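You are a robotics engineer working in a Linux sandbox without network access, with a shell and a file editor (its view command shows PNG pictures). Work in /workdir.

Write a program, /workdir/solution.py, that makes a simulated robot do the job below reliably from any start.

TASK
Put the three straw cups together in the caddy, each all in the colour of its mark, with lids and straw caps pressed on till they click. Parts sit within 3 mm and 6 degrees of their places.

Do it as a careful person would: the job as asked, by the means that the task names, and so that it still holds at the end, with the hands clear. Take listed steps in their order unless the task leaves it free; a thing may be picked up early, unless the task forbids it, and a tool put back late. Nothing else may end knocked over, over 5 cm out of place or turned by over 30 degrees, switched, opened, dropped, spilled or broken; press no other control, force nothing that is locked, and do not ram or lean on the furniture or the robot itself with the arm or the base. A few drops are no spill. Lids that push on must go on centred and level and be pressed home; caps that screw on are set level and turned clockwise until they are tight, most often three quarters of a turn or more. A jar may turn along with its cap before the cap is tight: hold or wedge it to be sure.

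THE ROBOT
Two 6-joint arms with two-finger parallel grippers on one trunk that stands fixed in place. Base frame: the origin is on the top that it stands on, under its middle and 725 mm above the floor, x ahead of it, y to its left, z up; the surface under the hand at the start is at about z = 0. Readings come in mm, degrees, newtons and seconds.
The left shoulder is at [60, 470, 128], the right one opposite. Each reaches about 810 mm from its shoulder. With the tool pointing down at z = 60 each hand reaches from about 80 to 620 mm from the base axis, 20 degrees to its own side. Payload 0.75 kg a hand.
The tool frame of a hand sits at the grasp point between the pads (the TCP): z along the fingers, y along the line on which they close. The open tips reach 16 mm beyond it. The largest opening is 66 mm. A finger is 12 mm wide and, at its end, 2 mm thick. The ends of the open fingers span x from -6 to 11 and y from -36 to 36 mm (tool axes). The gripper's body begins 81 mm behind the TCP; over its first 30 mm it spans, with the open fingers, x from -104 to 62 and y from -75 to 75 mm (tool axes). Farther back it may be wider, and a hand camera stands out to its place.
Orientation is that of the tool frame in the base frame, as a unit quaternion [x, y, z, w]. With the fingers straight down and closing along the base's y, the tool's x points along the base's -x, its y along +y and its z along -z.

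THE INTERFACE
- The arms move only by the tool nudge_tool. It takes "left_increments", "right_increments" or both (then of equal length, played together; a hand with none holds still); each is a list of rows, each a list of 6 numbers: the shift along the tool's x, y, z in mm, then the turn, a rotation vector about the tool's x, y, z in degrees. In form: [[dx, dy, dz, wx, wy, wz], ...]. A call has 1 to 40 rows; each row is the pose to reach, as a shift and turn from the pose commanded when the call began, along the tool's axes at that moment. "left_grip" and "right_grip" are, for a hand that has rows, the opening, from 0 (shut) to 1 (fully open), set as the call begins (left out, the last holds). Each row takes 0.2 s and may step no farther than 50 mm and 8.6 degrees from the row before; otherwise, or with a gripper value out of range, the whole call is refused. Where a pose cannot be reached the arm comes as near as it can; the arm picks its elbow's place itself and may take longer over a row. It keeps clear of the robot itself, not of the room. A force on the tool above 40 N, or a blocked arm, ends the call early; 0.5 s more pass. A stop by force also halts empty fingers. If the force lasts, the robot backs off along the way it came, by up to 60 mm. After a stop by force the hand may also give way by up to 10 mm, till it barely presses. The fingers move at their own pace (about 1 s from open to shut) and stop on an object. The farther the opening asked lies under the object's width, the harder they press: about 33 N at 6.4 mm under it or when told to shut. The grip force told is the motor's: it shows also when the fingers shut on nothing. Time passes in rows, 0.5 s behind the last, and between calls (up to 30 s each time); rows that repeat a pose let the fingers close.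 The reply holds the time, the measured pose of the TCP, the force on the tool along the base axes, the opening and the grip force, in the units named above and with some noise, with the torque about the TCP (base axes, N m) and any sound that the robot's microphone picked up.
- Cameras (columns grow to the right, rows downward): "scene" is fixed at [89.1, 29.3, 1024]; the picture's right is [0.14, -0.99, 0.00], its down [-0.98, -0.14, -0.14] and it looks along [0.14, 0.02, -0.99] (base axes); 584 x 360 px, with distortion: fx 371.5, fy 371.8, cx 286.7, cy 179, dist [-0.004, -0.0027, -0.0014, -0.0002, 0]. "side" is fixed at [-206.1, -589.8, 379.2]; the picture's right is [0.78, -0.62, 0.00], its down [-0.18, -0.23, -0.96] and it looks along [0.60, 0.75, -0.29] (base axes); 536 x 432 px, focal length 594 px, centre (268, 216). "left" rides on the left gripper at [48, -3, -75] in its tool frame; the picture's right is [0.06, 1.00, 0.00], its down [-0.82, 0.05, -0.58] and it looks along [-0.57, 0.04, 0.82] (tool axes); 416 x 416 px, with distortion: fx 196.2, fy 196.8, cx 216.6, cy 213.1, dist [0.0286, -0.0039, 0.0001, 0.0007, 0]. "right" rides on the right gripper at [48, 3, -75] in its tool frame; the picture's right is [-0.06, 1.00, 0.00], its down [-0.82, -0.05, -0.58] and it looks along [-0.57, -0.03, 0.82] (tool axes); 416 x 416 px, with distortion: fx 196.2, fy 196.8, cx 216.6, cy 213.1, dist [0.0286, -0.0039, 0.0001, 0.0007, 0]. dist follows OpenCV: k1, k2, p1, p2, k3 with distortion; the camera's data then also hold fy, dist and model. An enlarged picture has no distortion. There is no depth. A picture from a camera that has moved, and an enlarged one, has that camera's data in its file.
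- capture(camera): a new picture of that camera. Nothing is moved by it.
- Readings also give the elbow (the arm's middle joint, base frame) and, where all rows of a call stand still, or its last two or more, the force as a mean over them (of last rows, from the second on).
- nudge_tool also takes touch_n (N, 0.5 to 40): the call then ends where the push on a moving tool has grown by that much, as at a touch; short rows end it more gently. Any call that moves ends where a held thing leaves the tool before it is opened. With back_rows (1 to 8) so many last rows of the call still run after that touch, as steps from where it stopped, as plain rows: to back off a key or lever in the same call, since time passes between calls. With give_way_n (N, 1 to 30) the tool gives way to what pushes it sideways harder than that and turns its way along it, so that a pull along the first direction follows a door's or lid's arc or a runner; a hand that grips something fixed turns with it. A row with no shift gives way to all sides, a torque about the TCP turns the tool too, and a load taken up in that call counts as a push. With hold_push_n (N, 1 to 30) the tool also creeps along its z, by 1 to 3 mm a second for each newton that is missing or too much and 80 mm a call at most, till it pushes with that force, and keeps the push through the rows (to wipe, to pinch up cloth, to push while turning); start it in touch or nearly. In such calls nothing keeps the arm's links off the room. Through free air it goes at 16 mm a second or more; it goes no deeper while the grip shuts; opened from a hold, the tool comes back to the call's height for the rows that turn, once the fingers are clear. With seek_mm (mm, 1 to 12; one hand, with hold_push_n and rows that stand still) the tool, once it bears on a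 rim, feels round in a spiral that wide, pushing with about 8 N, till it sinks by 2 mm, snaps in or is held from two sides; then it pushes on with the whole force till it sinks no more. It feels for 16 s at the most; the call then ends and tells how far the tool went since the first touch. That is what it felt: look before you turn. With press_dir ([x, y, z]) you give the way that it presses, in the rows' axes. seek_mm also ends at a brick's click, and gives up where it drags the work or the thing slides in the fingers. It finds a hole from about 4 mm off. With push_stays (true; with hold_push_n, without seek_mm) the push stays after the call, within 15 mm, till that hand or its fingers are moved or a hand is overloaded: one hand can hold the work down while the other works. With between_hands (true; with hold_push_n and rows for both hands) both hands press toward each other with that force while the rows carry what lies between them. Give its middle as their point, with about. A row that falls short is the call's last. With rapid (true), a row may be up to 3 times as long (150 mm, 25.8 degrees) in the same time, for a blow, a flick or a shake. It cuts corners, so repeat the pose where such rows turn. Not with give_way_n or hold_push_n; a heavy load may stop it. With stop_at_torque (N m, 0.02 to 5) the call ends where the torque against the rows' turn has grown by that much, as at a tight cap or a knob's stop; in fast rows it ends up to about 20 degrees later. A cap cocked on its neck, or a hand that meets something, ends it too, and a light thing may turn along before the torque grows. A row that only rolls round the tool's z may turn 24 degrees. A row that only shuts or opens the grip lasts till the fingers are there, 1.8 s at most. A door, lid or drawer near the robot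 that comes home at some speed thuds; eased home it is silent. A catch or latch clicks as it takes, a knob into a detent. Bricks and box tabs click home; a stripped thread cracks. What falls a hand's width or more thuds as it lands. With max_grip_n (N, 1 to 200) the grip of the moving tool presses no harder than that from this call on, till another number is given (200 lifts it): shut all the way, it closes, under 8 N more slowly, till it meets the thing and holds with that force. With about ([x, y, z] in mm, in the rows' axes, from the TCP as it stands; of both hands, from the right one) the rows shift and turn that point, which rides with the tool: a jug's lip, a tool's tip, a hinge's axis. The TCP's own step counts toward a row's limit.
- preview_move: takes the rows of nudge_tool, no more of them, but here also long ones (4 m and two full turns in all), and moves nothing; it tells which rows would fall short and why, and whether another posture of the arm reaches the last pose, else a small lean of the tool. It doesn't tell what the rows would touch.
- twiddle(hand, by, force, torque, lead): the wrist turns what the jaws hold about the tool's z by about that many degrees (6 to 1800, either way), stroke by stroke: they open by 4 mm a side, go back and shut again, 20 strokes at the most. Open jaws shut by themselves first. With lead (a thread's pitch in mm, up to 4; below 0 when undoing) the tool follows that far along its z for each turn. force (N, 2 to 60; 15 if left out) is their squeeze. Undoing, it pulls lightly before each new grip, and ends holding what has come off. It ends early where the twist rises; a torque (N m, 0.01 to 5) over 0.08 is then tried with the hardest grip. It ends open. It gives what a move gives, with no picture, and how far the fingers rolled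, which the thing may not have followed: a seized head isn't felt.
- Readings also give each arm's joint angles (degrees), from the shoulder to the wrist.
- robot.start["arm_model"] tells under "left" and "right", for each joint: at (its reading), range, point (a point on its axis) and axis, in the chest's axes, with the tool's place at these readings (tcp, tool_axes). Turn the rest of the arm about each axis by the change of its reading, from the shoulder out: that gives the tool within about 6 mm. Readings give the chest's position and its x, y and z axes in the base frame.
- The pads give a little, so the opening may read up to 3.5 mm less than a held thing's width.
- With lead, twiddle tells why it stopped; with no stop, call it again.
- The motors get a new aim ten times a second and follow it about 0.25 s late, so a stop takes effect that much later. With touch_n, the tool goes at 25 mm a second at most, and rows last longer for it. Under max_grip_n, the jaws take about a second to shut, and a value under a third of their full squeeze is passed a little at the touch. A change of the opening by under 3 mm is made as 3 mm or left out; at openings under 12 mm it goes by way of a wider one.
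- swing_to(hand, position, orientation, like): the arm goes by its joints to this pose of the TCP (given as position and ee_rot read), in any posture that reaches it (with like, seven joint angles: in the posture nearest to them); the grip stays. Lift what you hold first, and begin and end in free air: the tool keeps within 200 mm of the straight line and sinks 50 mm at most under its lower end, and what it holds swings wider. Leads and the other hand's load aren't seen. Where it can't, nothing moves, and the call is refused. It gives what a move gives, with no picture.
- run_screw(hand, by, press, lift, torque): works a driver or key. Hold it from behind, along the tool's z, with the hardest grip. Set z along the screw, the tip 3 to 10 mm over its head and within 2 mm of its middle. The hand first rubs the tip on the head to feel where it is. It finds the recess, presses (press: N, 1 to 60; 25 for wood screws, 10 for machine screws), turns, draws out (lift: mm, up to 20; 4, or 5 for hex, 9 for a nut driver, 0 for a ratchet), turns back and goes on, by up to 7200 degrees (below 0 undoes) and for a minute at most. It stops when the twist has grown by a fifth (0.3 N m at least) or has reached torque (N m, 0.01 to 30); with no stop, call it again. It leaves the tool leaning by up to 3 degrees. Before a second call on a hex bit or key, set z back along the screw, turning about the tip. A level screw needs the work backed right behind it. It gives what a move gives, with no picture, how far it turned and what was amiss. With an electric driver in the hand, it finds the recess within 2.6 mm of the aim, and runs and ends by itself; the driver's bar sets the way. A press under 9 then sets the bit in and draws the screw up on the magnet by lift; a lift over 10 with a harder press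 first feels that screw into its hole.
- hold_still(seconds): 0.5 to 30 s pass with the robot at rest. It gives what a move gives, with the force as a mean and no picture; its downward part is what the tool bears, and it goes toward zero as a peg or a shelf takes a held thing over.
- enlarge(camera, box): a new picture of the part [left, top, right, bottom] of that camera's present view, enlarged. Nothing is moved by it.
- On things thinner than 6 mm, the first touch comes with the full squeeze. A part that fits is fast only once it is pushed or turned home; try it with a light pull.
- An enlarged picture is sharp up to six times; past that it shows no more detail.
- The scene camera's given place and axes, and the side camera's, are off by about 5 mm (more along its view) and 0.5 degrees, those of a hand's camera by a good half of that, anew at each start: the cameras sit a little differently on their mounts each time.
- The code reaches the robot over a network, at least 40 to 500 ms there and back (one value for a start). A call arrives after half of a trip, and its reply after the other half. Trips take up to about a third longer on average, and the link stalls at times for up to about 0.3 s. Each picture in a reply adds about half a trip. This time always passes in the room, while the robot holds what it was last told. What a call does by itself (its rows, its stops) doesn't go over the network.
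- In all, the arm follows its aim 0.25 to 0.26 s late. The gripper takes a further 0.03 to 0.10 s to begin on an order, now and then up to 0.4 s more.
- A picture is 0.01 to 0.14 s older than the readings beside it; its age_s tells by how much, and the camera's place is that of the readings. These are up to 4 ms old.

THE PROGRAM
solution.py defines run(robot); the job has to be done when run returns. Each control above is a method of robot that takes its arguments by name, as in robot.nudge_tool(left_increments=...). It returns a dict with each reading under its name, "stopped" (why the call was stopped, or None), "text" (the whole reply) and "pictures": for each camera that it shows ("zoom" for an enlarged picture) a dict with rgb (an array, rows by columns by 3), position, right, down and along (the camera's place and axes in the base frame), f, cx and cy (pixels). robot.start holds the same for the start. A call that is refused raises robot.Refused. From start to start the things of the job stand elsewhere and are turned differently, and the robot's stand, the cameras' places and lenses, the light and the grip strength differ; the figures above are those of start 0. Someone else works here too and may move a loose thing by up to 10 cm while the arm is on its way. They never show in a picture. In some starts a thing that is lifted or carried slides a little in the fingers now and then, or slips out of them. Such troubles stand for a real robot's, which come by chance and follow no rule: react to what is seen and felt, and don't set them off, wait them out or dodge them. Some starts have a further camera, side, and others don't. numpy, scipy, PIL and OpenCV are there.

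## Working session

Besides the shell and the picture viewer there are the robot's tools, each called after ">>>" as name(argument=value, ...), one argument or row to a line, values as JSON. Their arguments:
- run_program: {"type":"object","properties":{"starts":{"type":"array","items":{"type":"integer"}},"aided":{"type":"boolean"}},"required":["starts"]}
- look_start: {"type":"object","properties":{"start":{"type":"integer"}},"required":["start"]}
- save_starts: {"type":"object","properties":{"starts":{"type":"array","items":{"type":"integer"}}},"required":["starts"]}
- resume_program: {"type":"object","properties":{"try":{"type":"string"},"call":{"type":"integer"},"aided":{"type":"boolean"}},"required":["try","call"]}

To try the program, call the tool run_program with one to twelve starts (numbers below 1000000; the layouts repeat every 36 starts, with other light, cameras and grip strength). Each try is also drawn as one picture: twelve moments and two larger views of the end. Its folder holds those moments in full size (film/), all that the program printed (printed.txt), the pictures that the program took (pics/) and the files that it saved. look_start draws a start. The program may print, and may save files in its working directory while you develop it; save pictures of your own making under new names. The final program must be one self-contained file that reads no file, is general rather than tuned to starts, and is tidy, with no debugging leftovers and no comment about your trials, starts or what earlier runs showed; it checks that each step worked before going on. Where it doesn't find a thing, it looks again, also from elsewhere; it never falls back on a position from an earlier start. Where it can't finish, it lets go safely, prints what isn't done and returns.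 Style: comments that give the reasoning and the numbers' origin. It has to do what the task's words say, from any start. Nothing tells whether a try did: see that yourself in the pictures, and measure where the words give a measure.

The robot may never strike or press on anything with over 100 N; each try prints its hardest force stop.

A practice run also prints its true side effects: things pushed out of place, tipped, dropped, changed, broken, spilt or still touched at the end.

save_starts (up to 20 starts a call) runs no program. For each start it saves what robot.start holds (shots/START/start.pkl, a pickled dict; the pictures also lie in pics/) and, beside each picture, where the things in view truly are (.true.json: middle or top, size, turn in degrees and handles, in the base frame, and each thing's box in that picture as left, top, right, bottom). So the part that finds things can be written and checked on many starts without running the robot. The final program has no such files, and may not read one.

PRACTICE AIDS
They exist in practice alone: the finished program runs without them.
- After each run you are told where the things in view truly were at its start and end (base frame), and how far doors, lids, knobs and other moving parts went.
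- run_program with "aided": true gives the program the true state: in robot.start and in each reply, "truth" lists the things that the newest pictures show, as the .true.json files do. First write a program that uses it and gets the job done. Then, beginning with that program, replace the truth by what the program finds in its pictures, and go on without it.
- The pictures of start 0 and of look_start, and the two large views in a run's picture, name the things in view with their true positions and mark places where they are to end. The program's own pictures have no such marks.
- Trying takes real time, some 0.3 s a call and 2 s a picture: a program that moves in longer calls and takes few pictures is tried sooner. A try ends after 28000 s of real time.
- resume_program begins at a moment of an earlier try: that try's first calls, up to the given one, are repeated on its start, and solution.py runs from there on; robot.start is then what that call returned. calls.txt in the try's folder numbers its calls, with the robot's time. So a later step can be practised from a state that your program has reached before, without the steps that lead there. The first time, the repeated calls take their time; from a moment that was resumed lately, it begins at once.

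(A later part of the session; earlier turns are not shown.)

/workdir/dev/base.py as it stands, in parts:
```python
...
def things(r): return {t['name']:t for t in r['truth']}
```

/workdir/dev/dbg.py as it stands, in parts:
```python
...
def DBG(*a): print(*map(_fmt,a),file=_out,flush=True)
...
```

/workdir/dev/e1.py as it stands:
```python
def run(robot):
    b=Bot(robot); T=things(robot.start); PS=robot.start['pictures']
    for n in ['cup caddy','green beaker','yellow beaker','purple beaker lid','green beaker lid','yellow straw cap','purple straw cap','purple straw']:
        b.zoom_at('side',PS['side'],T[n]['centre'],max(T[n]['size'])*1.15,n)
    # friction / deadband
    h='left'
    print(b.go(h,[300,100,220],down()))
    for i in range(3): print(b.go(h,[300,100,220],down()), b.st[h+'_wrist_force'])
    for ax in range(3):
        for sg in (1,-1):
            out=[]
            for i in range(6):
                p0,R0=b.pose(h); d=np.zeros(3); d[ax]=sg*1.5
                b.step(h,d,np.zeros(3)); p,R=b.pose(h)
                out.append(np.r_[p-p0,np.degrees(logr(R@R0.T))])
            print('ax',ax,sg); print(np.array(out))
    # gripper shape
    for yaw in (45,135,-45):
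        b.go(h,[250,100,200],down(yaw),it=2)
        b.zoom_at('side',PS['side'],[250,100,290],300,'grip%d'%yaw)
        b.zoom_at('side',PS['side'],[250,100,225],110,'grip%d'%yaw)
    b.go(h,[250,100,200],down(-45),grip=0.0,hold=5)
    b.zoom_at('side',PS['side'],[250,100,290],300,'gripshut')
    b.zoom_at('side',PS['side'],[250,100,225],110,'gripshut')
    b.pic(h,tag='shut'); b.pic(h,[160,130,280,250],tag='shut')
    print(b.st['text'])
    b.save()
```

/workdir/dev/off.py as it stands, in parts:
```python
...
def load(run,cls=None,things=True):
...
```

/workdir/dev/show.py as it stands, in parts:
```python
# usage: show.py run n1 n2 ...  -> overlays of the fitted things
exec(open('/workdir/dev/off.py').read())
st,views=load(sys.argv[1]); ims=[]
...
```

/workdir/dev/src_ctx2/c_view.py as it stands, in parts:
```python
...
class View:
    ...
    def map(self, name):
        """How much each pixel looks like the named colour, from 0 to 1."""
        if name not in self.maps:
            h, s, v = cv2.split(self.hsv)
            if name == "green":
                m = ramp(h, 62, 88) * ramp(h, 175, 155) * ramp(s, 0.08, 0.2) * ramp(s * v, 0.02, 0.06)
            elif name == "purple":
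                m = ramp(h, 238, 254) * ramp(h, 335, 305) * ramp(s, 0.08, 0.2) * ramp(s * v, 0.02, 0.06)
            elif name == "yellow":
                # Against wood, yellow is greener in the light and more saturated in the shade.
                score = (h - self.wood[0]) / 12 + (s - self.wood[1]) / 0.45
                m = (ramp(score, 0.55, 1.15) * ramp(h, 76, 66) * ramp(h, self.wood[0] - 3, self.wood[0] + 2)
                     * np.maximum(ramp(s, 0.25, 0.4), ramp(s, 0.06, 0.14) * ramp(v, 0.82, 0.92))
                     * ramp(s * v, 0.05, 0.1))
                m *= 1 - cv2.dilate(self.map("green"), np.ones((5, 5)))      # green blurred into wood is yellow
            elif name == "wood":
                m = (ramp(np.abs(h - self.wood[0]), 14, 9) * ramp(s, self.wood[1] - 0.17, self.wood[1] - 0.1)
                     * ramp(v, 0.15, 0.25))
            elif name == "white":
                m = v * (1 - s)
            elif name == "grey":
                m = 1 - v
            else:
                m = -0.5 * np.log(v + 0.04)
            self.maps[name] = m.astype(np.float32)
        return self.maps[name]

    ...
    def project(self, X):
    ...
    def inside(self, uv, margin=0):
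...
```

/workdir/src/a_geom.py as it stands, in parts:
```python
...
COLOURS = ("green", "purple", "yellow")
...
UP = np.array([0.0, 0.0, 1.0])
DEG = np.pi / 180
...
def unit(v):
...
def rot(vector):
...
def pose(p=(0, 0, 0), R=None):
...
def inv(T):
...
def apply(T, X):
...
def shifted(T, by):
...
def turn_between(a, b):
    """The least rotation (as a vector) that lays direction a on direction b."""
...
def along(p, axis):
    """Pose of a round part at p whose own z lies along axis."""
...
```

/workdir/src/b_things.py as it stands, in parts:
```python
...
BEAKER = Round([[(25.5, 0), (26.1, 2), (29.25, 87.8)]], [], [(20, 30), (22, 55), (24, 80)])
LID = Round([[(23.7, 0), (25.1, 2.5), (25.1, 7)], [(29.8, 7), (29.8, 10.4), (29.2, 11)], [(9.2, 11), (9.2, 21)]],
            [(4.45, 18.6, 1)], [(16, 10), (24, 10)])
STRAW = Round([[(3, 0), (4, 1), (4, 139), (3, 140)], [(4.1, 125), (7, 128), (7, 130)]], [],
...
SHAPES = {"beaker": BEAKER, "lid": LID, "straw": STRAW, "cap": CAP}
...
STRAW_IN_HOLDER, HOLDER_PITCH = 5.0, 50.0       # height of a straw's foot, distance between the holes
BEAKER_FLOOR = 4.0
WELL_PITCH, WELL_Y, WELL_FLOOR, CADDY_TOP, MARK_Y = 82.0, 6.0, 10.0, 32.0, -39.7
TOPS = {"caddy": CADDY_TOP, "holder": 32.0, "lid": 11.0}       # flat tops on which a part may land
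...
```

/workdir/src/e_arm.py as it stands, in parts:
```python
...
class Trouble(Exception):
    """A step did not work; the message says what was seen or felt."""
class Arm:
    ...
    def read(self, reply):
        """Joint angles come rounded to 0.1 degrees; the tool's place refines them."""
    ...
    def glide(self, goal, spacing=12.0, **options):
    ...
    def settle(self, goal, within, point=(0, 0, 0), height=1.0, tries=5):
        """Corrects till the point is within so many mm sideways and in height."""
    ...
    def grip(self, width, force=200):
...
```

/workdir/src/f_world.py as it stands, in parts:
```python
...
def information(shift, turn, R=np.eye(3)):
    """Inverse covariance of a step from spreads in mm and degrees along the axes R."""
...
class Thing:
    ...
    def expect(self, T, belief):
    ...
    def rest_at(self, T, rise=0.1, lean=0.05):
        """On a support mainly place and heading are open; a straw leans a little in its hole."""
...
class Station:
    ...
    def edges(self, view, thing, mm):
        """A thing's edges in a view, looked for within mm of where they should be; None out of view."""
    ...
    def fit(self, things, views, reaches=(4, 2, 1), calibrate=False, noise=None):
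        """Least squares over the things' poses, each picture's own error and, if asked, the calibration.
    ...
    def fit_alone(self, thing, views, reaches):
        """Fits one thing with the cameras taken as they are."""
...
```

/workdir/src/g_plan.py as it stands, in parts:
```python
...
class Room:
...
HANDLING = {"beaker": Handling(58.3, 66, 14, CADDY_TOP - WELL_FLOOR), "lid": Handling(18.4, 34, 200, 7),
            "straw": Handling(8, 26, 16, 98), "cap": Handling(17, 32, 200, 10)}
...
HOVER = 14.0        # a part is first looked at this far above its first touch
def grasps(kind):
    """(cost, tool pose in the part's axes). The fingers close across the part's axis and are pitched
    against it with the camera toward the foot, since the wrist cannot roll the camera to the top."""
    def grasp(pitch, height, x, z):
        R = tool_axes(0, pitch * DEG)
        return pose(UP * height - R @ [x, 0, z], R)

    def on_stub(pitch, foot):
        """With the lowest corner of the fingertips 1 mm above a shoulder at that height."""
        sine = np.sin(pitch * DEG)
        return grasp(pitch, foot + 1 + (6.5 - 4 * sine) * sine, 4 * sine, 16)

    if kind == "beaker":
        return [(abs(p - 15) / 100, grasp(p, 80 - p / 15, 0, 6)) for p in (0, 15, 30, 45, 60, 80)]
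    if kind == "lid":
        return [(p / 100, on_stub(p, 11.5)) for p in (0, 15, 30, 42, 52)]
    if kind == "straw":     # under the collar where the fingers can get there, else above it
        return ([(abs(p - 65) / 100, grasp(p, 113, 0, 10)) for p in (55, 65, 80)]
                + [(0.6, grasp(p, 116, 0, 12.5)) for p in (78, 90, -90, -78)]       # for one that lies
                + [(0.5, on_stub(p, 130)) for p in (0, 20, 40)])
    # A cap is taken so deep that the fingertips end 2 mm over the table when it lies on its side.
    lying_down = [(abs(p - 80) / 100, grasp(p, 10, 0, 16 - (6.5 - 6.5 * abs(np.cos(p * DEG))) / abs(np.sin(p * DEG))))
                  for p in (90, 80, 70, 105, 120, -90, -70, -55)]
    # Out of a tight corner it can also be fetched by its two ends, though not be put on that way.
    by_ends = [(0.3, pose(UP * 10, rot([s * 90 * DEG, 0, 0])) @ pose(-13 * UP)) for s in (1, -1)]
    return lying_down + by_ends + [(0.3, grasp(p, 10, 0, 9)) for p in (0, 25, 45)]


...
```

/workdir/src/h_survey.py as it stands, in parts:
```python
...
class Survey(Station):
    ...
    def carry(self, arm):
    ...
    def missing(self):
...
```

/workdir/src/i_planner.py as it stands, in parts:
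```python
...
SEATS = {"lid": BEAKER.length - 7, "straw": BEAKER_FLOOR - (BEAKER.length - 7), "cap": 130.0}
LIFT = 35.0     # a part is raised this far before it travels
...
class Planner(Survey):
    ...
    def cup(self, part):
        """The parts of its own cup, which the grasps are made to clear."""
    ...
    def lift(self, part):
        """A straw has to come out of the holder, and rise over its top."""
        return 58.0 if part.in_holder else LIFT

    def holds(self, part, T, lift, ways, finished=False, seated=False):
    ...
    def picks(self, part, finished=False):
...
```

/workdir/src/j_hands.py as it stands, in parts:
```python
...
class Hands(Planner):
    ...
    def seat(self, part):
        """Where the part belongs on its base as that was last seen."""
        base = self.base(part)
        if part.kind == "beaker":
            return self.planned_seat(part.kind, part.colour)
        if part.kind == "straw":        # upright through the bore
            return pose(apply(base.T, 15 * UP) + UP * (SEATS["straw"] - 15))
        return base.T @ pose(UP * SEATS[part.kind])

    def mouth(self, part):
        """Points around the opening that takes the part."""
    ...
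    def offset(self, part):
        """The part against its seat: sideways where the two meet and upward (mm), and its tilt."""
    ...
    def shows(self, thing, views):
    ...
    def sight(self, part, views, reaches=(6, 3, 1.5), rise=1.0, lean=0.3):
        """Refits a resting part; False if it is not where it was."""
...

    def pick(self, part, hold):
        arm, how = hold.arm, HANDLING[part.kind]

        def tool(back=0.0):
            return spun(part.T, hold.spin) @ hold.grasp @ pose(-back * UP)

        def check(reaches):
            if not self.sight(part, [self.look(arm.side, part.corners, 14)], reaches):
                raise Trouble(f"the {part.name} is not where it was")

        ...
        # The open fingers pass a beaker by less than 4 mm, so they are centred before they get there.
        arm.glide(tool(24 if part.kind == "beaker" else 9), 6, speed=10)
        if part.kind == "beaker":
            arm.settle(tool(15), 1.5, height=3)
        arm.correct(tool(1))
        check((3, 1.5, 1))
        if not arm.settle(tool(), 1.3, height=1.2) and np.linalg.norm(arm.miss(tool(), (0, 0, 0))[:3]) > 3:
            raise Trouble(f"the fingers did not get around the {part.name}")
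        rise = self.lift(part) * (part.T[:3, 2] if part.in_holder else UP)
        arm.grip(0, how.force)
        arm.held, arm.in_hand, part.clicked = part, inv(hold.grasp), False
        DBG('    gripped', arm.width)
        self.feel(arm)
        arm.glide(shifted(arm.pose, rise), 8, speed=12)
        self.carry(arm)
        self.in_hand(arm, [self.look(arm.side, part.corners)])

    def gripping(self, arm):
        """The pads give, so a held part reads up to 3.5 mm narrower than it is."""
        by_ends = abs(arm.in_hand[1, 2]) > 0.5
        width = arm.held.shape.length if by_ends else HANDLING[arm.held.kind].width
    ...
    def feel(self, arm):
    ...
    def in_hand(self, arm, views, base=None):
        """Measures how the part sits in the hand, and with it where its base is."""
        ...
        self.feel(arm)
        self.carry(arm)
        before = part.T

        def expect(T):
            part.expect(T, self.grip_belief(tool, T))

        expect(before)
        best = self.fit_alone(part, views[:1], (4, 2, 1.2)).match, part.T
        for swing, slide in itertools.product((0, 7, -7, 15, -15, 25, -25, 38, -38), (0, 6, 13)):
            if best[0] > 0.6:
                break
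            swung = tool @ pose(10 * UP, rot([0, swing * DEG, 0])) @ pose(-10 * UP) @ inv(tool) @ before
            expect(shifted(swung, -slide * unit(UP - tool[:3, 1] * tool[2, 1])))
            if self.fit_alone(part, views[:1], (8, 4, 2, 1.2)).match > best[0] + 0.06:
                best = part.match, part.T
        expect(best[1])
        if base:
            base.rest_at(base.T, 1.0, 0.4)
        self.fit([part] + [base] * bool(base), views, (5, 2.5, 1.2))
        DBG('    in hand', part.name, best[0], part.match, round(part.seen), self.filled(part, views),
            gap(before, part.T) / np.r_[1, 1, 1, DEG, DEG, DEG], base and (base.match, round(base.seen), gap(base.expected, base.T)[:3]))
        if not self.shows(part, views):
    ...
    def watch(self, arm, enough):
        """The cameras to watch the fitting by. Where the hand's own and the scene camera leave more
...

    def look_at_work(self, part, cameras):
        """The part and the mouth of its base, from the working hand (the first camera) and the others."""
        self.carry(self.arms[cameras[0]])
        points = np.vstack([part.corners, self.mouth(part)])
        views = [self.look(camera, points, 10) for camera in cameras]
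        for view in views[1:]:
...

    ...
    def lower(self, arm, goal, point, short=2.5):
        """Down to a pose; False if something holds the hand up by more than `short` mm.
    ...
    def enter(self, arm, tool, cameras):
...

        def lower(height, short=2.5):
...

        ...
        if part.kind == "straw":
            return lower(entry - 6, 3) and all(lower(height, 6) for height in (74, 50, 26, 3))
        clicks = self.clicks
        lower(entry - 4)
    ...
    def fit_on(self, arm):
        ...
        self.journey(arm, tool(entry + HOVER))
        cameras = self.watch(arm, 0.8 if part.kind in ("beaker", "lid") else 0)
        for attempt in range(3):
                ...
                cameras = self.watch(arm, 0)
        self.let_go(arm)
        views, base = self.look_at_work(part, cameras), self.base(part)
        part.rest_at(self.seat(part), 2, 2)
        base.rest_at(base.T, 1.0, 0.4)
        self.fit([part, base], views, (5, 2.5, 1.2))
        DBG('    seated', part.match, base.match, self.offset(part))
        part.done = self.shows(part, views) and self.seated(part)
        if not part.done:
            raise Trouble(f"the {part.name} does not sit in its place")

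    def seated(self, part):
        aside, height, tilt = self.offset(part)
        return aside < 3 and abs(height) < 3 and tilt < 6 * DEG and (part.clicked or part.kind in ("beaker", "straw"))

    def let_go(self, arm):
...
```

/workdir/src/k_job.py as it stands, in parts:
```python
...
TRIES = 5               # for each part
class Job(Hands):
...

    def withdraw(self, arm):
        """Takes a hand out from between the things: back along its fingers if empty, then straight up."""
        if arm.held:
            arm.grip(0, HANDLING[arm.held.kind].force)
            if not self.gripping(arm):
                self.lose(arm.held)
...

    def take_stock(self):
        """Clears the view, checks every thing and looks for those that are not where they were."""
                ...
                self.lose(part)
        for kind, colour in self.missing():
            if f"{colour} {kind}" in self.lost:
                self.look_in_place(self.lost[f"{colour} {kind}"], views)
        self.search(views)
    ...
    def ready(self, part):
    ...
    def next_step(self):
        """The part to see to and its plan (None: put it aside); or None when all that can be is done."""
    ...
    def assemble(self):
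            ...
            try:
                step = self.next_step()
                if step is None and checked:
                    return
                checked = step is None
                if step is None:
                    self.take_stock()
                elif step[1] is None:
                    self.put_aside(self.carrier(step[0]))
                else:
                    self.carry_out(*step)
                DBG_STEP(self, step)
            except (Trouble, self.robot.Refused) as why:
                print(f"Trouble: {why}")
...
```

View /workdir/dev/m.png

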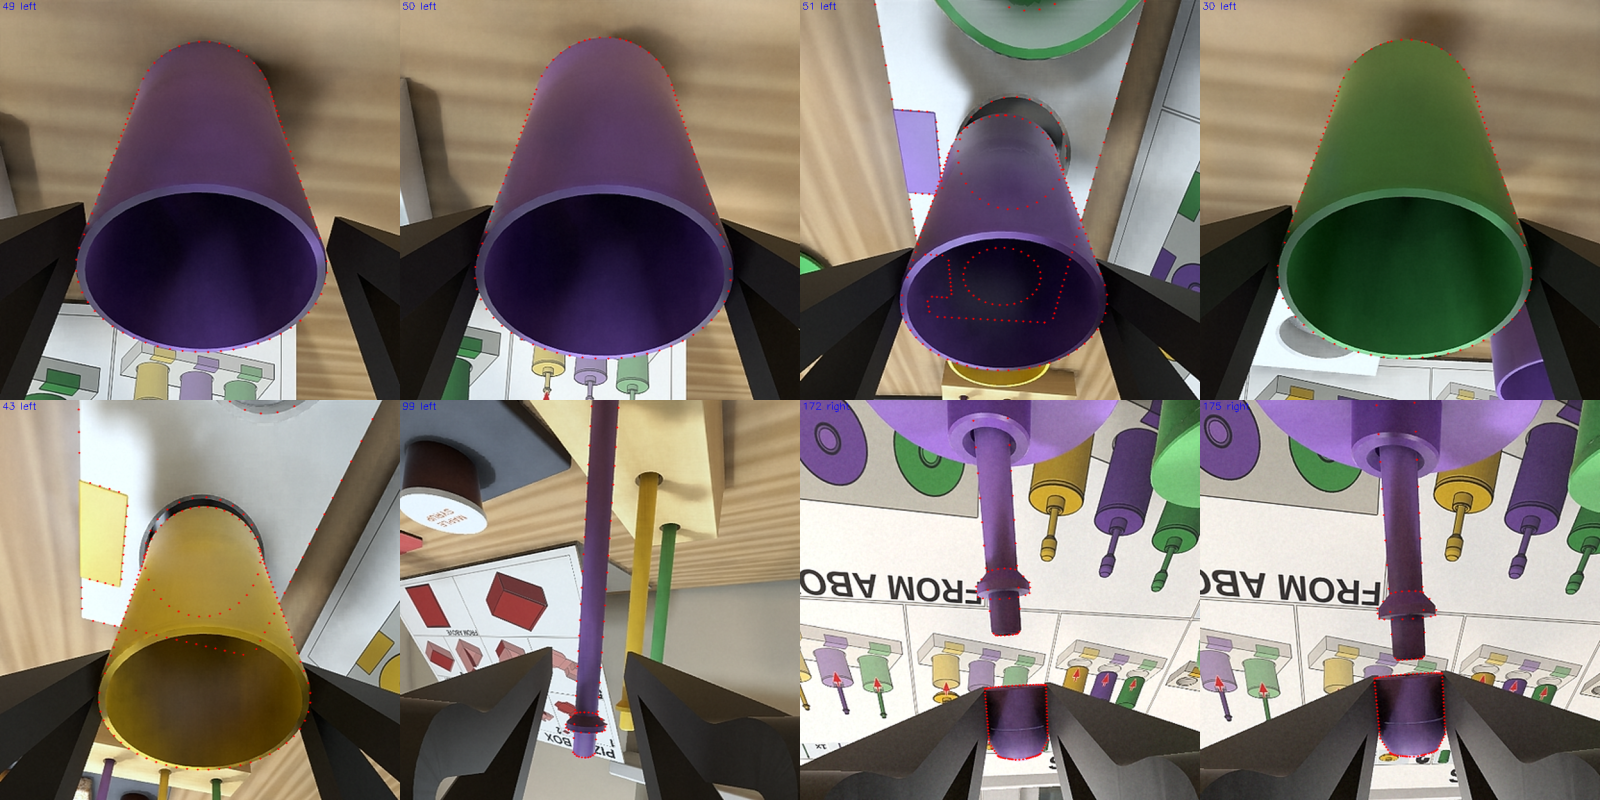

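```bash
cd /workdir && cat > dev/t25.py <<'EOF'
exec(open('/workdir/dev/off.py').read())
st,views=load(sys.argv[1])
def hue(n,name):
    v=views[n]; T=v.fitted[name]; sh=SHAPES[name.split()[1]]
    for name_,ol,(X,t,o) in sh.edges(apply(inv(T),v.T[:3,3]),'purple')[:1]:
        uv=v.project(apply(T,X-0.8*unit(o))); ok=v.inside(uv)
        hsv=v.hsv[np.round(uv[ok,1]).astype(int),np.round(uv[ok,0]).astype(int)]
        print(n,np.round(hsv[::4,0]).astype(int),'\n  ',hsv[::4,1],'\n  ',hsv[::4,2])
hue(49,'purple beaker'); hue(172,'purple straw'); hue(172,'purple cap'); hue(99,'purple straw')
v=views[0]
for v in views[:30]:
    h,s,val=v.hsv.reshape(-1,3).T
    m=(s>0.12)&(s*val>0.04)
    print(v.number,v.camera,np.histogram(h[m],[0,10,20,280,300,310,320,330,340,350,360])[0][[0,1,3,4,5,6,7,8,9]])
EOF
python3 dev/t25.py 013
```

```text
49 [322 341 339 324 305 274   3   2 354 347 340 360 348 326 303 318 259 257 246 254 250 257 260] 
   [0.22 0.23 0.26 0.27 0.22 0.26 0.28 0.23 0.26 0.28 0.28 0.28 0.29 0.29 0.28 0.22 0.41 0.26 0.18 0.34 0.21 0.27 0.41] 
   [0.49 0.5  0.44 0.39 0.37 0.32 0.4  0.39 0.4  0.37 0.34 0.35 0.32 0.32 0.36 0.45 0.75 0.59 0.5  0.56 0.41 0.48 0.64]
172 [268 275 291 278 305 304 314 291 292 306 285 279] 
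   [0.41 0.4  0.33 0.42 0.22 0.28 0.37 0.35 0.42 0.41 0.35 0.2 ] 
   [0.76 0.7  0.44 0.49 0.34 0.3  0.25 0.46 0.29 0.35 0.28 0.65]
172 [338   6 352 275 344 341 338 281 269 270 268 273 319 323 322 346 329 323 322 272 273 269 269] 
   [0.42 0.58 0.35 0.39 0.47 0.49 0.59 0.39 0.34 0.39 0.3  0.31 0.32 0.35 0.39 0.46 0.3  0.34 0.33 0.39 0.34 0.37 0.31] 
   [0.13 0.04 0.05 0.05 0.14 0.11 0.07 0.11 0.44 0.33 0.71 0.67 0.37 0.33 0.27 0.14 0.34 0.37 0.37 0.58 0.65 0.64 0.74]
99 [334 313 275 267 263 259 321 311 289 268 319 254 256 334 274 314 261 266] 
   [0.3  0.32 0.39 0.4  0.37 0.37 0.31 0.31 0.34 0.36 0.35 0.3  0.35 0.34 0.36 0.23 0.2  0.4 ] 
   [0.36 0.31 0.47 0.57 0.49 0.67 0.33 0.31 0.34 0.37 0.2  0.67 0.67 0.24 0.3  0.24 0.46 0.34]
0 scene [ 9499 19926   630   258   209   144    91   146   130]
1 scene [  86  166 1569  292  170  130  100   99   88]
2 scene [ 222 2806 1535  281  178  119  108   92   80]
3 scene [  527 36099   183    52    52    35    41    46    53]
4 scene [ 6028 83811     0     0     0     0     7    60   165]
5 scene [ 379  349 3195 1605  635  333  209  151  216]
6 scene [ 139  249 1757  352  251  195  152  144  135]
7 scene [133 245 452 113 127  99 103 116 102]
8 scene [493 762 118  33  35  27  29  34  36]
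9 scene [ 162  105 1037  864  264  129   55   45  111]
10 scene [3601  565  251   52   52   23   15   19   19]
11 scene [12256  1023   217    69    61    53    50    57    65]
12 scene [55180  1301   110    34    35    25    36    32    38]
13 left [4086  313  177   47   39   39   50   43  513]
14 left [459 151  68  17  26  30  23  39 203]
15 left [4380  860  122   33   14   13   20   13  403]
16 left [ 131 3022  141   50   26   29   28   38  100]
17 left [ 22  61 133  37  43  30  30  19  25]
18 left [178 177 265  56  65  67  66  70 194]
19 left [3481  443  421   72   58   64   61   39  495]
20 right [ 140  261 1193  179  111  102   96   96  104]
21 right [ 628  249 1043  200  117   83   75   66   42]
22 right [ 508  365 2343  312  175  138  126   95  102]
23 right [ 72 317 651 115  97 102  84  85  61]
24 right [ 73 219 712 101  92  74  68  61  60]
25 right [  96  196 1275  140  109   85   76   79   98]
26 right [ 226 3299 1018   84   65   60   52   53   54]
27 scene [ 9585 19828   659   252   213   131    99   137   134]
28 left [  36   61 4590   49   30   45   38   22   27]
29 left [  16   24 3565  851   56   19   16   15   11]
```

```bash
cd /workdir && cat > dev/t26.py <<'EOF'
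# match of logged fits, refitted alone with the present code
exec(open('/workdir/dev/off.py').read())
st,views=load(sys.argv[1]); only=sys.argv[2]
out=[]
for v in views:
    if v.camera=='scene' or not hasattr(v,'fitted') or v.number<28: continue
    for n,T in v.things.items():
        if n in st.things: st.things[n].T=T
    for n,T in v.fitted.items(): st.things[n].T=T
    for n,T in v.fitted.items():
        if only not in n: continue
        t=st.things[n]; t.expect(T,information([1]*3,[1]*3)); st.fit_alone(t,[v],(2,1.2))
        out.append(f'{v.number}:{n[0]}{n.split()[-1][0]} {t.match:.2f}'); t.T=T
print(' | '.join(out)); print(np.mean([float(o.split()[-1]) for o in out]))
EOF
python3 dev/t26.py 013 purple; sed -i 's/ramp(h, 238, 254) \* ramp(h, 335, 305)/ramp(h, 238, 254) * ramp(h, 360, 340)/' src/c_view.py; python3 dev/t26.py 013 purple;  python3 dev/t26.py 013 green;  python3 dev/t26.py 013 yellow
```

```text
48:pb 0.63 | 49:pb 0.48 | 50:pb 0.43 | 51:pb 0.59 | 53:pb 0.60 | 55:pb 0.82 | 70:pl 0.89 | 71:pl 0.83 | 72:pl 0.52 | 73:pl 0.69 | 73:pb 0.57 | 75:pl 0.45 | 75:pb 0.52 | 77:pl 0.62 | 77:pb 0.54 | 79:pl 0.71 | 79:pb 0.45 | 81:pl 0.66 | 81:pb 0.48 | 83:pl 0.79 | 83:pb 0.46 | 98:ps 0.77 | 99:ps 0.75 | 100:ps 0.75 | 101:ps 0.74 | 101:pl 0.00 | 103:ps 0.88 | 103:pl 0.83 | 104:ps 0.68 | 104:pl 0.00 | 106:ps 0.87 | 106:pl 0.80 | 107:ps 0.55 | 107:pl 0.74 | 109:ps 0.80 | 109:pl 0.79 | 169:pc 0.88 | 170:pc 0.90 | 171:pc 0.84 | 172:pc 0.54 | 172:ps 0.80 | 174:pc 0.77 | 174:ps 0.71 | 175:pc 0.54 | 175:ps 0.60 | 177:pc 0.84 | 177:ps 0.57 | 178:pc 0.54 | 178:ps 0.54 | 180:pc 0.81 | 180:ps 0.44 | 181:pc 0.78 | 181:ps 0.62 | 183:pc 0.90 | 183:ps 0.36
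0.6483636363636363
48:pb 0.79 | 49:pb 0.74 | 50:pb 0.65 | 51:pb 0.71 | 53:pb 0.66 | 55:pb 0.82 | 70:pl 0.89 | 71:pl 0.83 | 72:pl 0.52 | 73:pl 0.69 | 73:pb 0.57 | 75:pl 0.45 | 75:pb 0.52 | 77:pl 0.62 | 77:pb 0.56 | 79:pl 0.71 | 79:pb 0.43 | 81:pl 0.66 | 81:pb 0.48 | 83:pl 0.79 | 83:pb 0.46 | 98:ps 0.84 | 99:ps 0.86 | 100:ps 0.78 | 101:ps 0.74 | 101:pl 0.00 | 103:ps 0.90 | 103:pl 0.83 | 104:ps 0.68 | 104:pl 0.00 | 106:ps 0.87 | 106:pl 0.80 | 107:ps 0.55 | 107:pl 0.74 | 109:ps 0.80 | 109:pl 0.79 | 169:pc 0.91 | 170:pc 0.90 | 171:pc 0.84 | 172:pc 0.76 | 172:ps 0.80 | 174:pc 0.77 | 174:ps 0.79 | 175:pc 0.76 | 175:ps 0.79 | 177:pc 0.84 | 177:ps 0.71 | 178:pc 0.66 | 178:ps 0.67 | 180:pc 0.81 | 180:ps 0.50 | 181:pc 0.78 | 181:ps 0.67 | 183:pc 0.90 | 183:ps 0.36
0.6900000000000001
28:gb 0.75 | 29:gb 0.67 | 30:gb 0.66 | 31:gb 0.68 | 33:gb 0.65 | 35:gb 0.79 | 58:gl 0.85 | 59:gl 0.87 | 60:gl 0.48 | 61:gl 0.48 | 61:gb 0.60 | 63:gl 0.44 | 63:gb 0.61 | 65:gl 0.58 | 65:gb 0.56 | 67:gl 0.75 | 67:gb 0.44 | 124:gs 0.87 | 125:gs 0.82 | 126:gs 0.74 | 127:gs 0.78 | 127:gl 0.00 | 129:gs 0.90 | 129:gl 0.80 | 130:gs 0.72 | 130:gl 0.00 | 132:gs 0.85 | 132:gl 0.68 | 133:gs 0.70 | 133:gl 0.72 | 135:gs 0.77 | 135:gl 0.72 | 153:gc 0.92 | 154:gc 0.92 | 155:gc 0.83 | 156:gc 0.78 | 156:gs 0.76 | 158:gc 0.77 | 158:gs 0.80 | 159:gc 0.86 | 159:gs 0.65 | 161:gc 0.75 | 161:gs 0.75 | 162:gc 0.75 | 162:gs 0.67 | 164:gc 0.82 | 164:gs 0.70 | 165:gc 0.89 | 165:gs 0.67 | 167:gc 0.90 | 167:gs 0.64
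0.7011764705882353
38:yb 0.92 | 39:yb 0.92 | 40:yb 0.90 | 41:yb 0.65 | 43:yb 0.63 | 45:yb 0.81 | 86:yl 0.87 | 87:yl 0.85 | 88:yl 0.76 | 89:yl 0.80 | 89:yb 0.64 | 91:yl 0.80 | 91:yb 0.55 | 93:yl 0.78 | 93:yb 0.57 | 95:yl 0.83 | 95:yb 0.56 | 111:ys 0.77 | 112:ys 0.84 | 113:ys 0.79 | 114:ys 0.77 | 114:yl 0.00 | 116:ys 0.84 | 116:yl 0.79 | 117:ys 0.77 | 117:yl 0.00 | 119:ys 0.79 | 119:yl 0.78 | 120:ys 0.76 | 120:yl 0.79 | 122:ys 0.77 | 122:yl 0.78 | 137:yc 0.92 | 138:yc 0.91 | 139:yc 0.84 | 140:yc 0.63 | 140:ys 0.64 | 142:yc 0.61 | 142:ys 0.74 | 143:yc 0.72 | 143:ys 0.71 | 145:yc 0.60 | 145:ys 0.63 | 146:yc 0.48 | 146:ys 0.49 | 148:yc 0.85 | 148:ys 0.52 | 149:yc 0.80 | 149:ys 0.58 | 151:yc 0.90 | 151:ys 0.64
0.7115686274509804
```

```bash
cd /workdir && cp -r src dev/src_ctx3 && python3 - <<'EOF'
import re
def sub(path, a, b, count=1):
    s=open(path).read()
    assert s.count(a)>=1, (path,a)
    open(path,'w').write(s.replace(a,b,count))
sub('src/b_things.py','''[(9.2, 11), (9.2, 21)]],
            [(4.45, 18.6, 1)], [(16, 10), (24, 10)])''','''[(9.2, 11), (9.2, 21)]],
            [], [(16, 10), (24, 10)])''')
sub('src/b_things.py','BEAKER_FLOOR = 4.0\n','BEAKER_FLOOR, BORE = 4.0, 15.0                  # heights of the inner floor, and of the middle of a lid\'s bore\n')
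sub('src/g_plan.py','return [(p / 100, on_stub(p, 11.5)) for p in (0, 15, 30, 42, 52)]','return [(abs(p - 15) / 100, on_stub(p, 11.5)) for p in (0, 15, 30, 42, 52)]')
sub('src/i_planner.py','''        """A straw has to come out of the holder, and rise over its top."""
        return 58.0 if part.in_holder else LIFT
''','''        """An upright straw has to come out of the holder or the lid, and rise over it."""
        if part.kind == "straw" and part.T[2, 2] > 0.9:
            return 58.0 if part.in_holder else HANDLING["straw"].entry + HOVER
        return LIFT
''')
p='src/j_hands.py'
sub(p,'''            return pose(apply(base.T, 15 * UP) + UP * (SEATS["straw"] - 15))''','''            return pose(apply(base.T, BORE * UP) + UP * (SEATS["straw"] - BORE))''')
sub(p,'''    def pick(self, part, hold):
        arm, how''','''    def take(self, part, hold):
        """Closes the fingers on a part where it is."""
        arm, how''')
sub(p,'''        rise = self.lift(part) * (part.T[:3, 2] if part.in_holder else UP)
        arm.grip(0, how.force)
        arm.held, arm.in_hand, part.clicked = part, inv(hold.grasp), False
        DBG('    gripped', arm.width)
        self.feel(arm)
        arm.glide(shifted(arm.pose, rise), 8, speed=12)
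''','''        arm.grip(0, how.force)
        arm.held, arm.in_hand = part, inv(hold.grasp)
        DBG('    gripped', arm.width)
        self.feel(arm)

    def pick(self, part, hold):
        arm, part.clicked = hold.arm, False
        self.take(part, hold)
        rise = self.lift(part) * (part.T[:3, 2] if self.lift(part) > LIFT else UP)
        arm.glide(shifted(arm.pose, rise), 8, speed=12)
''')
sub(p,'''        best = self.fit_alone(part, views[:1], (4, 2, 1.2)).match, part.T
''','''        best = self.fit_alone(part, views[:1], (4, 2, 1.2)).match, part.T, part.seen
''')
sub(p,'''            if self.fit_alone(part, views[:1], (8, 4, 2, 1.2)).match > best[0] + 0.06:
                best = part.match, part.T
''','''            if self.fit_alone(part, views[:1], (8, 4, 2, 1.2)).match > best[0] + 0.06 and part.seen > best[2] + 3:
                best = part.match, part.T, part.seen
''')
sub(p,'''    def look_at_work(self, part, cameras):
        """The part and the mouth of its base, from the working hand (the first camera) and the others."""
        self.carry(self.arms[cameras[0]])
        points = np.vstack([part.corners, self.mouth(part)])
''','''    def look_at_work(self, part, cameras, lid=None):
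        """The part and the mouth of its base, from the working hand (the first camera) and the others."""
        self.carry(self.arms[cameras[0]])
        points = np.vstack([part.corners, lid.corners if lid else self.mouth(part)])
''')
sub(p,'''            return lower(entry - 6, 3) and all(lower(height, 6) for height in (74, 50, 26, 3))
''','''            return lower(entry - 6, 3) and all(lower(height, 6) for height in (74, 50, 26, 6))
''')
sub(p,'''        cameras = self.watch(arm, 0.8 if part.kind in ("beaker", "lid") else 0)''','''        cameras = self.watch(arm, 0.8 if part.kind == "beaker" else 0)''')
sub(p,'''        self.let_go(arm)
        views, base = self.look_at_work(part, cameras), self.base(part)
        part.rest_at(self.seat(part), 2, 2)
        base.rest_at(base.T, 1.0, 0.4)
        self.fit([part, base], views, (5, 2.5, 1.2))
        DBG('    seated', part.match, base.match, self.offset(part))
        part.done = self.shows(part, views) and self.seated(part)
        if not part.done:
            raise Trouble(f"the {part.name} does not sit in its place")

    def seated(self, part):
        aside, height, tilt = self.offset(part)
        return aside < 3 and abs(height) < 3 and tilt < 6 * DEG and (part.clicked or part.kind in ("beaker", "straw"))
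''','''        self.leave(arm, cameras)

    def leave(self, arm, cameras):
        """Lets go of a part in its place and checks how it sits."""
        part, base = arm.held, self.base(arm.held)
        lid = self.base(base) if part.kind == "cap" else None
        if lid:
            self.straighten(arm, cameras)
        self.let_go(arm)
        views, below = self.look_at_work(part, cameras, lid), [base] + [lid] * bool(lid)
        part.rest_at(self.seat(part), 2, 2)
        for thing in below:
            thing.rest_at(thing.T, 1.0, 0.4)
        self.fit([part] + below, views, (5, 2.5, 1.2))
        DBG('    seated', part.match, base.match, self.offset(part), lid and self.lean(part) / DEG)
        part.done = self.shows(part, views) and self.seated(part)
        if not part.done:
            raise Trouble(f"the {part.name} does not sit in its place")

    def seated(self, part):
        """A straw can lean by 7 degrees in the bore; that is put right once its cap is on."""
        aside, height, tilt = self.offset(part)
        return (aside < 3 and abs(height) < 3 and tilt < (9 if part.kind == "straw" else 6) * DEG
                and (part.clicked or part.kind in ("beaker", "straw")))

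    def bore(self, cap):
        return apply(self.base(self.base(cap)).T, BORE * UP)

    def lean(self, cap):
        """The straw runs from the lid's bore to the cap: the turn that would set it upright."""
        return turn_between(unit(cap.middle - self.bore(cap)), UP)

    def straighten(self, arm, cameras):
        """A straw stays as its foot is put down, so by its cap it is held upright just off the floor."""
        cap, straw = arm.held, self.base(arm.held)
        lid = self.base(straw)
        for attempt in range(5):
            self.in_hand(arm, self.look_at_work(cap, cameras, lid), lid)
            turn, bore = rot(self.lean(cap)), self.bore(cap)
            straw.T = pose(cap.T[:3, 3], turn.T) @ pose(-SEATS["cap"] * UP)
            DBG('    lean', self.lean(cap) / DEG, straw.T[2, 3] - self.seat(straw)[2, 3])
            if np.linalg.norm(self.lean(cap)) < 2 * DEG or attempt == 4:
                break
            rise = self.seat(straw)[2, 3] + 3 - straw.T[2, 3]
            arm.settle(pose(bore - turn @ bore + UP * rise, turn) @ arm.pose, 0.6, arm.in_hand[:3, 3], 1.5, 3)
        straw.T[2, 3] = self.seat(straw)[2, 3]

    def set_upright(self, cap):
        hold = min(self.picks(cap).values(), key=lambda hold: hold.cost, default=None)
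        if not hold:
            raise Trouble(f"no grasp reaches the {cap.name}")
        self.take(cap, hold)
        self.leave(hold.arm, self.watch(hold.arm, 0))
''')
p='src/k_job.py'
sub(p,'''        if arm.held:
            arm.grip(0, HANDLING[arm.held.kind].force)
''','''        if arm.held and self.attached(arm.held):
            self.let_go(arm)
        if arm.held:
            arm.grip(0, HANDLING[arm.held.kind].force)
''')
sub(p,'''    def withdraw(self, arm):''','''    def attached(self, part):
        """Clicked on, or a straw well into its lid: lifting it would take the cup along."""
        if part.kind == "straw" and self.ready(part):
            aside, height, _ = self.offset(part)
            return aside < 5 and height < HANDLING["straw"].entry - 20
        return part.clicked

    def withdraw(self, arm):''')
sub(p,'''        for kind, colour in self.missing():
            if f"{colour} {kind}" in self.lost:
                self.look_in_place''','''        for cap in self.capped():
            for part in (self.base(self.base(cap)), cap):
                self.sight(part, views, (5, 2.5, 1.2), 0.1, 0.3)
            DBG('  lean', cap.name, self.lean(cap) / DEG)
        for kind, colour in self.missing():
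            if f"{colour} {kind}" in self.lost:
                self.look_in_place''')
sub(p,'''    def take_stock(self):''','''    def capped(self):
        """The caps of the cups that are together."""
        cups = [[self.things.get(f"{colour} {kind}") for kind in SHAPES] for colour in COLOURS]
        return [cup[-1] for cup in cups if all(part and part.done for part in cup)]

    def take_stock(self):''')
sub(p,'''                step = self.next_step()
                if step is None and checked:
                    return
                checked = step is None
                if step is None:
                    self.take_stock()
''','''                step = self.next_step()
                leaning = [cap for cap in self.capped() if self.failures[cap.name] < TRIES
                           and np.linalg.norm(self.lean(cap)) > 3.2 * DEG]
                if step is None and checked and not leaning:
                    return
                checked = step is None and not leaning
                if step is None and leaning:
                    self.failures[leaning[0].name] += 1
                    self.set_upright(leaning[0])
                elif step is None:
                    self.take_stock()
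''')
EOF
./build.sh dev/dbg.py
```

```text
(no output)
```

>>> run_program(
  starts=[1,2,7],
)

```text
start 1: the program ran to its end; ended at 884 s after 613 calls; force stops 0; side effects: none; picture: runs/014_start1/film.png
truly, at the start (base frame, mm): cup caddy middle [356.0, -89.0, 16.0], turned -90.0 degrees; green beaker middle [406.0, 126.0, 44.0], turned 67.0 degrees; green straw middle [255.0, -272.0, 75.0], turned -11.0 degrees; purple beaker middle [248.0, -23.0, 44.0], turned 111.0 degrees; purple straw middle [157.0, -252.0, 75.0], turned -11.0 degrees; yellow beaker middle [218.0, 191.0, 44.0], turned -8.0 degrees; yellow straw middle [206.0, -262.0, 75.0], turned -11.0 degrees; green beaker lid middle [92.0, -51.0, 11.0], turned 78.0 degrees; green straw cap middle [249.0, -357.0, 9.0], turned -134.0 degrees; purple beaker lid middle [182.0, 107.0, 11.0], turned -6.0 degrees; purple straw cap middle [313.0, -291.0, 9.0], turned 88.0 degrees; yellow beaker lid middle [247.0, -151.0, 11.0], turned -96.0 degrees; yellow straw cap middle [72.0, -149.0, 9.0], turned 56.0 degrees; straw holder middle [206.0, -262.0, 16.0], turned -11.0 degrees; syrup tub middle [370.0, -495.0, 22.0], turned -90.0 degrees; sugared toast stick middle [305.0, -495.0, 18.0], turned -95.0 degrees
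truly, at the end (base frame, mm): cup caddy middle [356.0, -89.0, 16.0], turned -90.0 degrees; green beaker middle [362.0, -6.0, 54.0], turned 68.0 degrees; green straw middle [363.0, -6.0, 84.0], turned -126.0 degrees; purple beaker middle [362.0, -89.0, 54.0], turned 172.0 degrees; purple straw middle [362.0, -89.0, 84.0], turned -14.0 degrees; yellow beaker middle [363.0, -171.0, 54.0], turned 15.0 degrees; yellow straw middle [206.0, -263.0, 75.0], turned -11.0 degrees; green beaker lid middle [362.0, -6.0, 102.0], turned -39.0 degrees; green straw cap middle [362.0, -6.0, 154.0], turned 168.0 degrees; purple beaker lid middle [362.0, -89.0, 102.0], turned -76.0 degrees; purple straw cap middle [362.0, -89.0, 154.0], turned 110.0 degrees; yellow beaker lid middle [180.0, -4.0, 11.0], turned -72.0 degrees; yellow straw cap middle [72.0, -149.0, 9.0], turned 56.0 degrees; sugared toast stick middle [305.0, -495.0, 18.0], turned -95.0 degrees; golden toast stick middle [245.0, -495.0, 18.0], turned -86.0 degrees; syrup tub middle [370.0, -495.0, 22.0], turned -90.0 degrees
Trouble: the yellow beaker is not where it was
Trouble: the yellow lid was not seen in the hand
Trouble: the yellow lid was not seen in the hand
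Trouble: not where it was: green straw
Trouble: the green lid was not seen in the hand
Trouble: the green lid was not seen in the hand
Trouble: the yellow lid was not seen in the hand
Trouble: the yellow lid was not seen in the hand
Trouble: the yellow lid is not where it was
Not done: yellow lid, yellow straw, yellow cap.

start 2: the program ran to its end; ended at 1044 s after 536 calls; force stops 0; side effects: none; picture: runs/014_start2/film.png
truly, at the start (base frame, mm): cup caddy middle [378.0, -84.0, 16.0], turned -93.0 degrees; green beaker middle [295.0, 98.0, 44.0], turned 2.0 degrees; green straw middle [381.0, -326.0, 75.0], turned 1.0 degrees; purple beaker middle [442.0, 102.0, 44.0], turned -112.0 degrees; purple straw middle [281.0, -327.0, 75.0], turned 1.0 degrees; yellow beaker middle [132.0, 28.0, 44.0], turned 19.0 degrees; yellow straw middle [331.0, -326.0, 75.0], turned 1.0 degrees; green beaker lid middle [77.0, -302.0, 11.0], turned 4.0 degrees; green straw cap middle [209.0, -87.0, 9.0], turned 83.0 degrees; purple beaker lid middle [208.0, -238.0, 11.0], turned 149.0 degrees; purple straw cap middle [467.0, -78.0, 9.0], turned 2.0 degrees; yellow beaker lid middle [367.0, 218.0, 11.0], turned 131.0 degrees; yellow straw cap middle [255.0, -105.0, 9.0], turned -127.0 degrees; straw holder middle [331.0, -326.0, 16.0], turned 1.0 degrees; straw cup leaflet middle [609.0, -89.0, 133.0], turned -91.0 degrees; sugared toast stick middle [305.0, -445.0, 18.0], turned -95.0 degrees
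truly, at the end (base frame, mm): cup caddy middle [378.0, -84.0, 16.0], turned -93.0 degrees; green beaker middle [389.0, -3.0, 54.0], turned -94.0 degrees; green straw middle [389.0, -3.0, 84.0], turned -59.0 degrees; purple beaker middle [385.0, -85.0, 54.0], turned -100.0 degrees; purple straw middle [385.0, -84.0, 84.0], turned 30.0 degrees; yellow beaker middle [379.0, -166.0, 54.0], turned -54.0 degrees; yellow straw middle [379.0, -166.0, 84.0], turned 14.0 degrees; green beaker lid middle [389.0, -3.0, 102.0], turned 108.0 degrees; green straw cap middle [389.0, -3.0, 154.0], turned 171.0 degrees; purple beaker lid middle [385.0, -85.0, 102.0], turned 147.0 degrees; purple straw cap middle [384.0, -85.0, 154.0], turned -154.0 degrees; yellow beaker lid middle [379.0, -166.0, 102.0], turned 47.0 degrees; yellow straw cap middle [379.0, -166.0, 154.0], turned -167.0 degrees; sugared toast stick middle [305.0, -445.0, 18.0], turned -95.0 degrees; golden toast stick middle [245.0, -445.0, 18.0], turned -86.0 degrees; syrup tub middle [370.0, -445.0, 22.0], turned -90.0 degrees
Trouble: the yellow beaker was not seen in the hand
Trouble: the yellow beaker was not seen in the hand
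All three cups are together in the caddy.

start 7: the program ran to its end; ended at 1021 s after 640 calls; force stops 0; side effects: none; picture: runs/014_start7/film.png
truly, at the start (base frame, mm): cup caddy middle [354.0, 0.0, 16.0], turned -90.0 degrees; green beaker middle [164.0, 301.0, 44.0], turned 125.0 degrees; green straw middle [356.0, -228.0, 75.0], turned -9.0 degrees; purple beaker middle [451.0, 94.0, 44.0], turned 80.0 degrees; purple straw middle [257.0, -212.0, 75.0], turned -9.0 degrees; yellow beaker middle [328.0, 308.0, 44.0], turned -79.0 degrees; yellow straw middle [306.0, -220.0, 75.0], turned -9.0 degrees; green beaker lid middle [158.0, -13.0, 11.0], turned -43.0 degrees; green straw cap middle [569.0, -278.0, 9.0], turned 110.0 degrees; purple beaker lid middle [268.0, 204.0, 11.0], turned 78.0 degrees; purple straw cap middle [270.0, -9.0, 9.0], turned -35.0 degrees; yellow beaker lid middle [153.0, 202.0, 11.0], turned 147.0 degrees; yellow straw cap middle [455.0, -2.0, 9.0], turned 142.0 degrees; straw holder middle [306.0, -220.0, 16.0], turned -9.0 degrees; sugared toast stick middle [305.0, -395.0, 18.0], turned -95.0 degrees; syrup tub middle [370.0, -395.0, 22.0], turned -90.0 degrees
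truly, at the end (base frame, mm): cup caddy middle [354.0, 0.0, 16.0], turned -90.0 degrees; green beaker middle [360.0, 82.0, 54.0], turned 126.0 degrees; green straw middle [360.0, 81.0, 84.0], turned -4.0 degrees; purple beaker middle [360.0, 1.0, 54.0], turned -16.0 degrees; purple straw middle [360.0, 1.0, 84.0], turned -15.0 degrees; yellow beaker middle [360.0, -81.0, 54.0], turned 173.0 degrees; yellow straw middle [360.0, -81.0, 84.0], turned -10.0 degrees; green beaker lid middle [360.0, 82.0, 102.0], turned 145.0 degrees; green straw cap middle [569.0, -278.0, 9.0], turned 110.0 degrees; purple beaker lid middle [360.0, 1.0, 102.0], turned -33.0 degrees; purple straw cap middle [359.0, 0.0, 154.0], turned 61.0 degrees; yellow beaker lid middle [360.0, -81.0, 102.0], turned 180.0 degrees; yellow straw cap middle [360.0, -81.0, 154.0], turned 166.0 degrees; red pizza box inner wall middle [320.0, -519.0, 2.0], turned to 0.0 degrees (shut 90.0, open 0.0); red pizza box wall top middle [320.0, -547.0, 2.0], turned to -0.0 degrees (shut 90.0, open 0.0); red pizza box front wall middle [320.0, -576.0, 2.0], turned to -0.0 degrees (shut 90.0, open 0.0)
truly, parts that move: red pizza box inner wall turns from 90 (shut) to 0 (open) degrees: 0 at the start, 0 to 0 on the way, 0 at the end; red pizza box wall top turns from 90 (shut) to 0 (open) degrees: -0 at the start, -0 to -0 on the way, -0 at the end; red pizza box front wall turns from 90 (shut) to 0 (open) degrees: -0 at the start, -0 to -0 on the way, -0 at the end; red pizza box right front ear turns from 90 (shut) to 0 (open) degrees: -0 at the start, -0 to -0 on the way, -0 at the end
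Trouble: the left arm was stopped: stopped in row 17 (left hand): the held thing left the tool; the commanded pose is now the measured one
Trouble: the yellow lid is not between the fingers
Trouble: the yellow lid is not between the fingers
Trouble: not where it was: green straw
Trouble: no grasp takes the green cap to its place
Trouble: no grasp takes the green cap to its place
Trouble: no grasp takes the green cap to its place
Trouble: no grasp takes the green cap to its place
Trouble: no grasp takes the green cap to its place
Not done: green cap.
```

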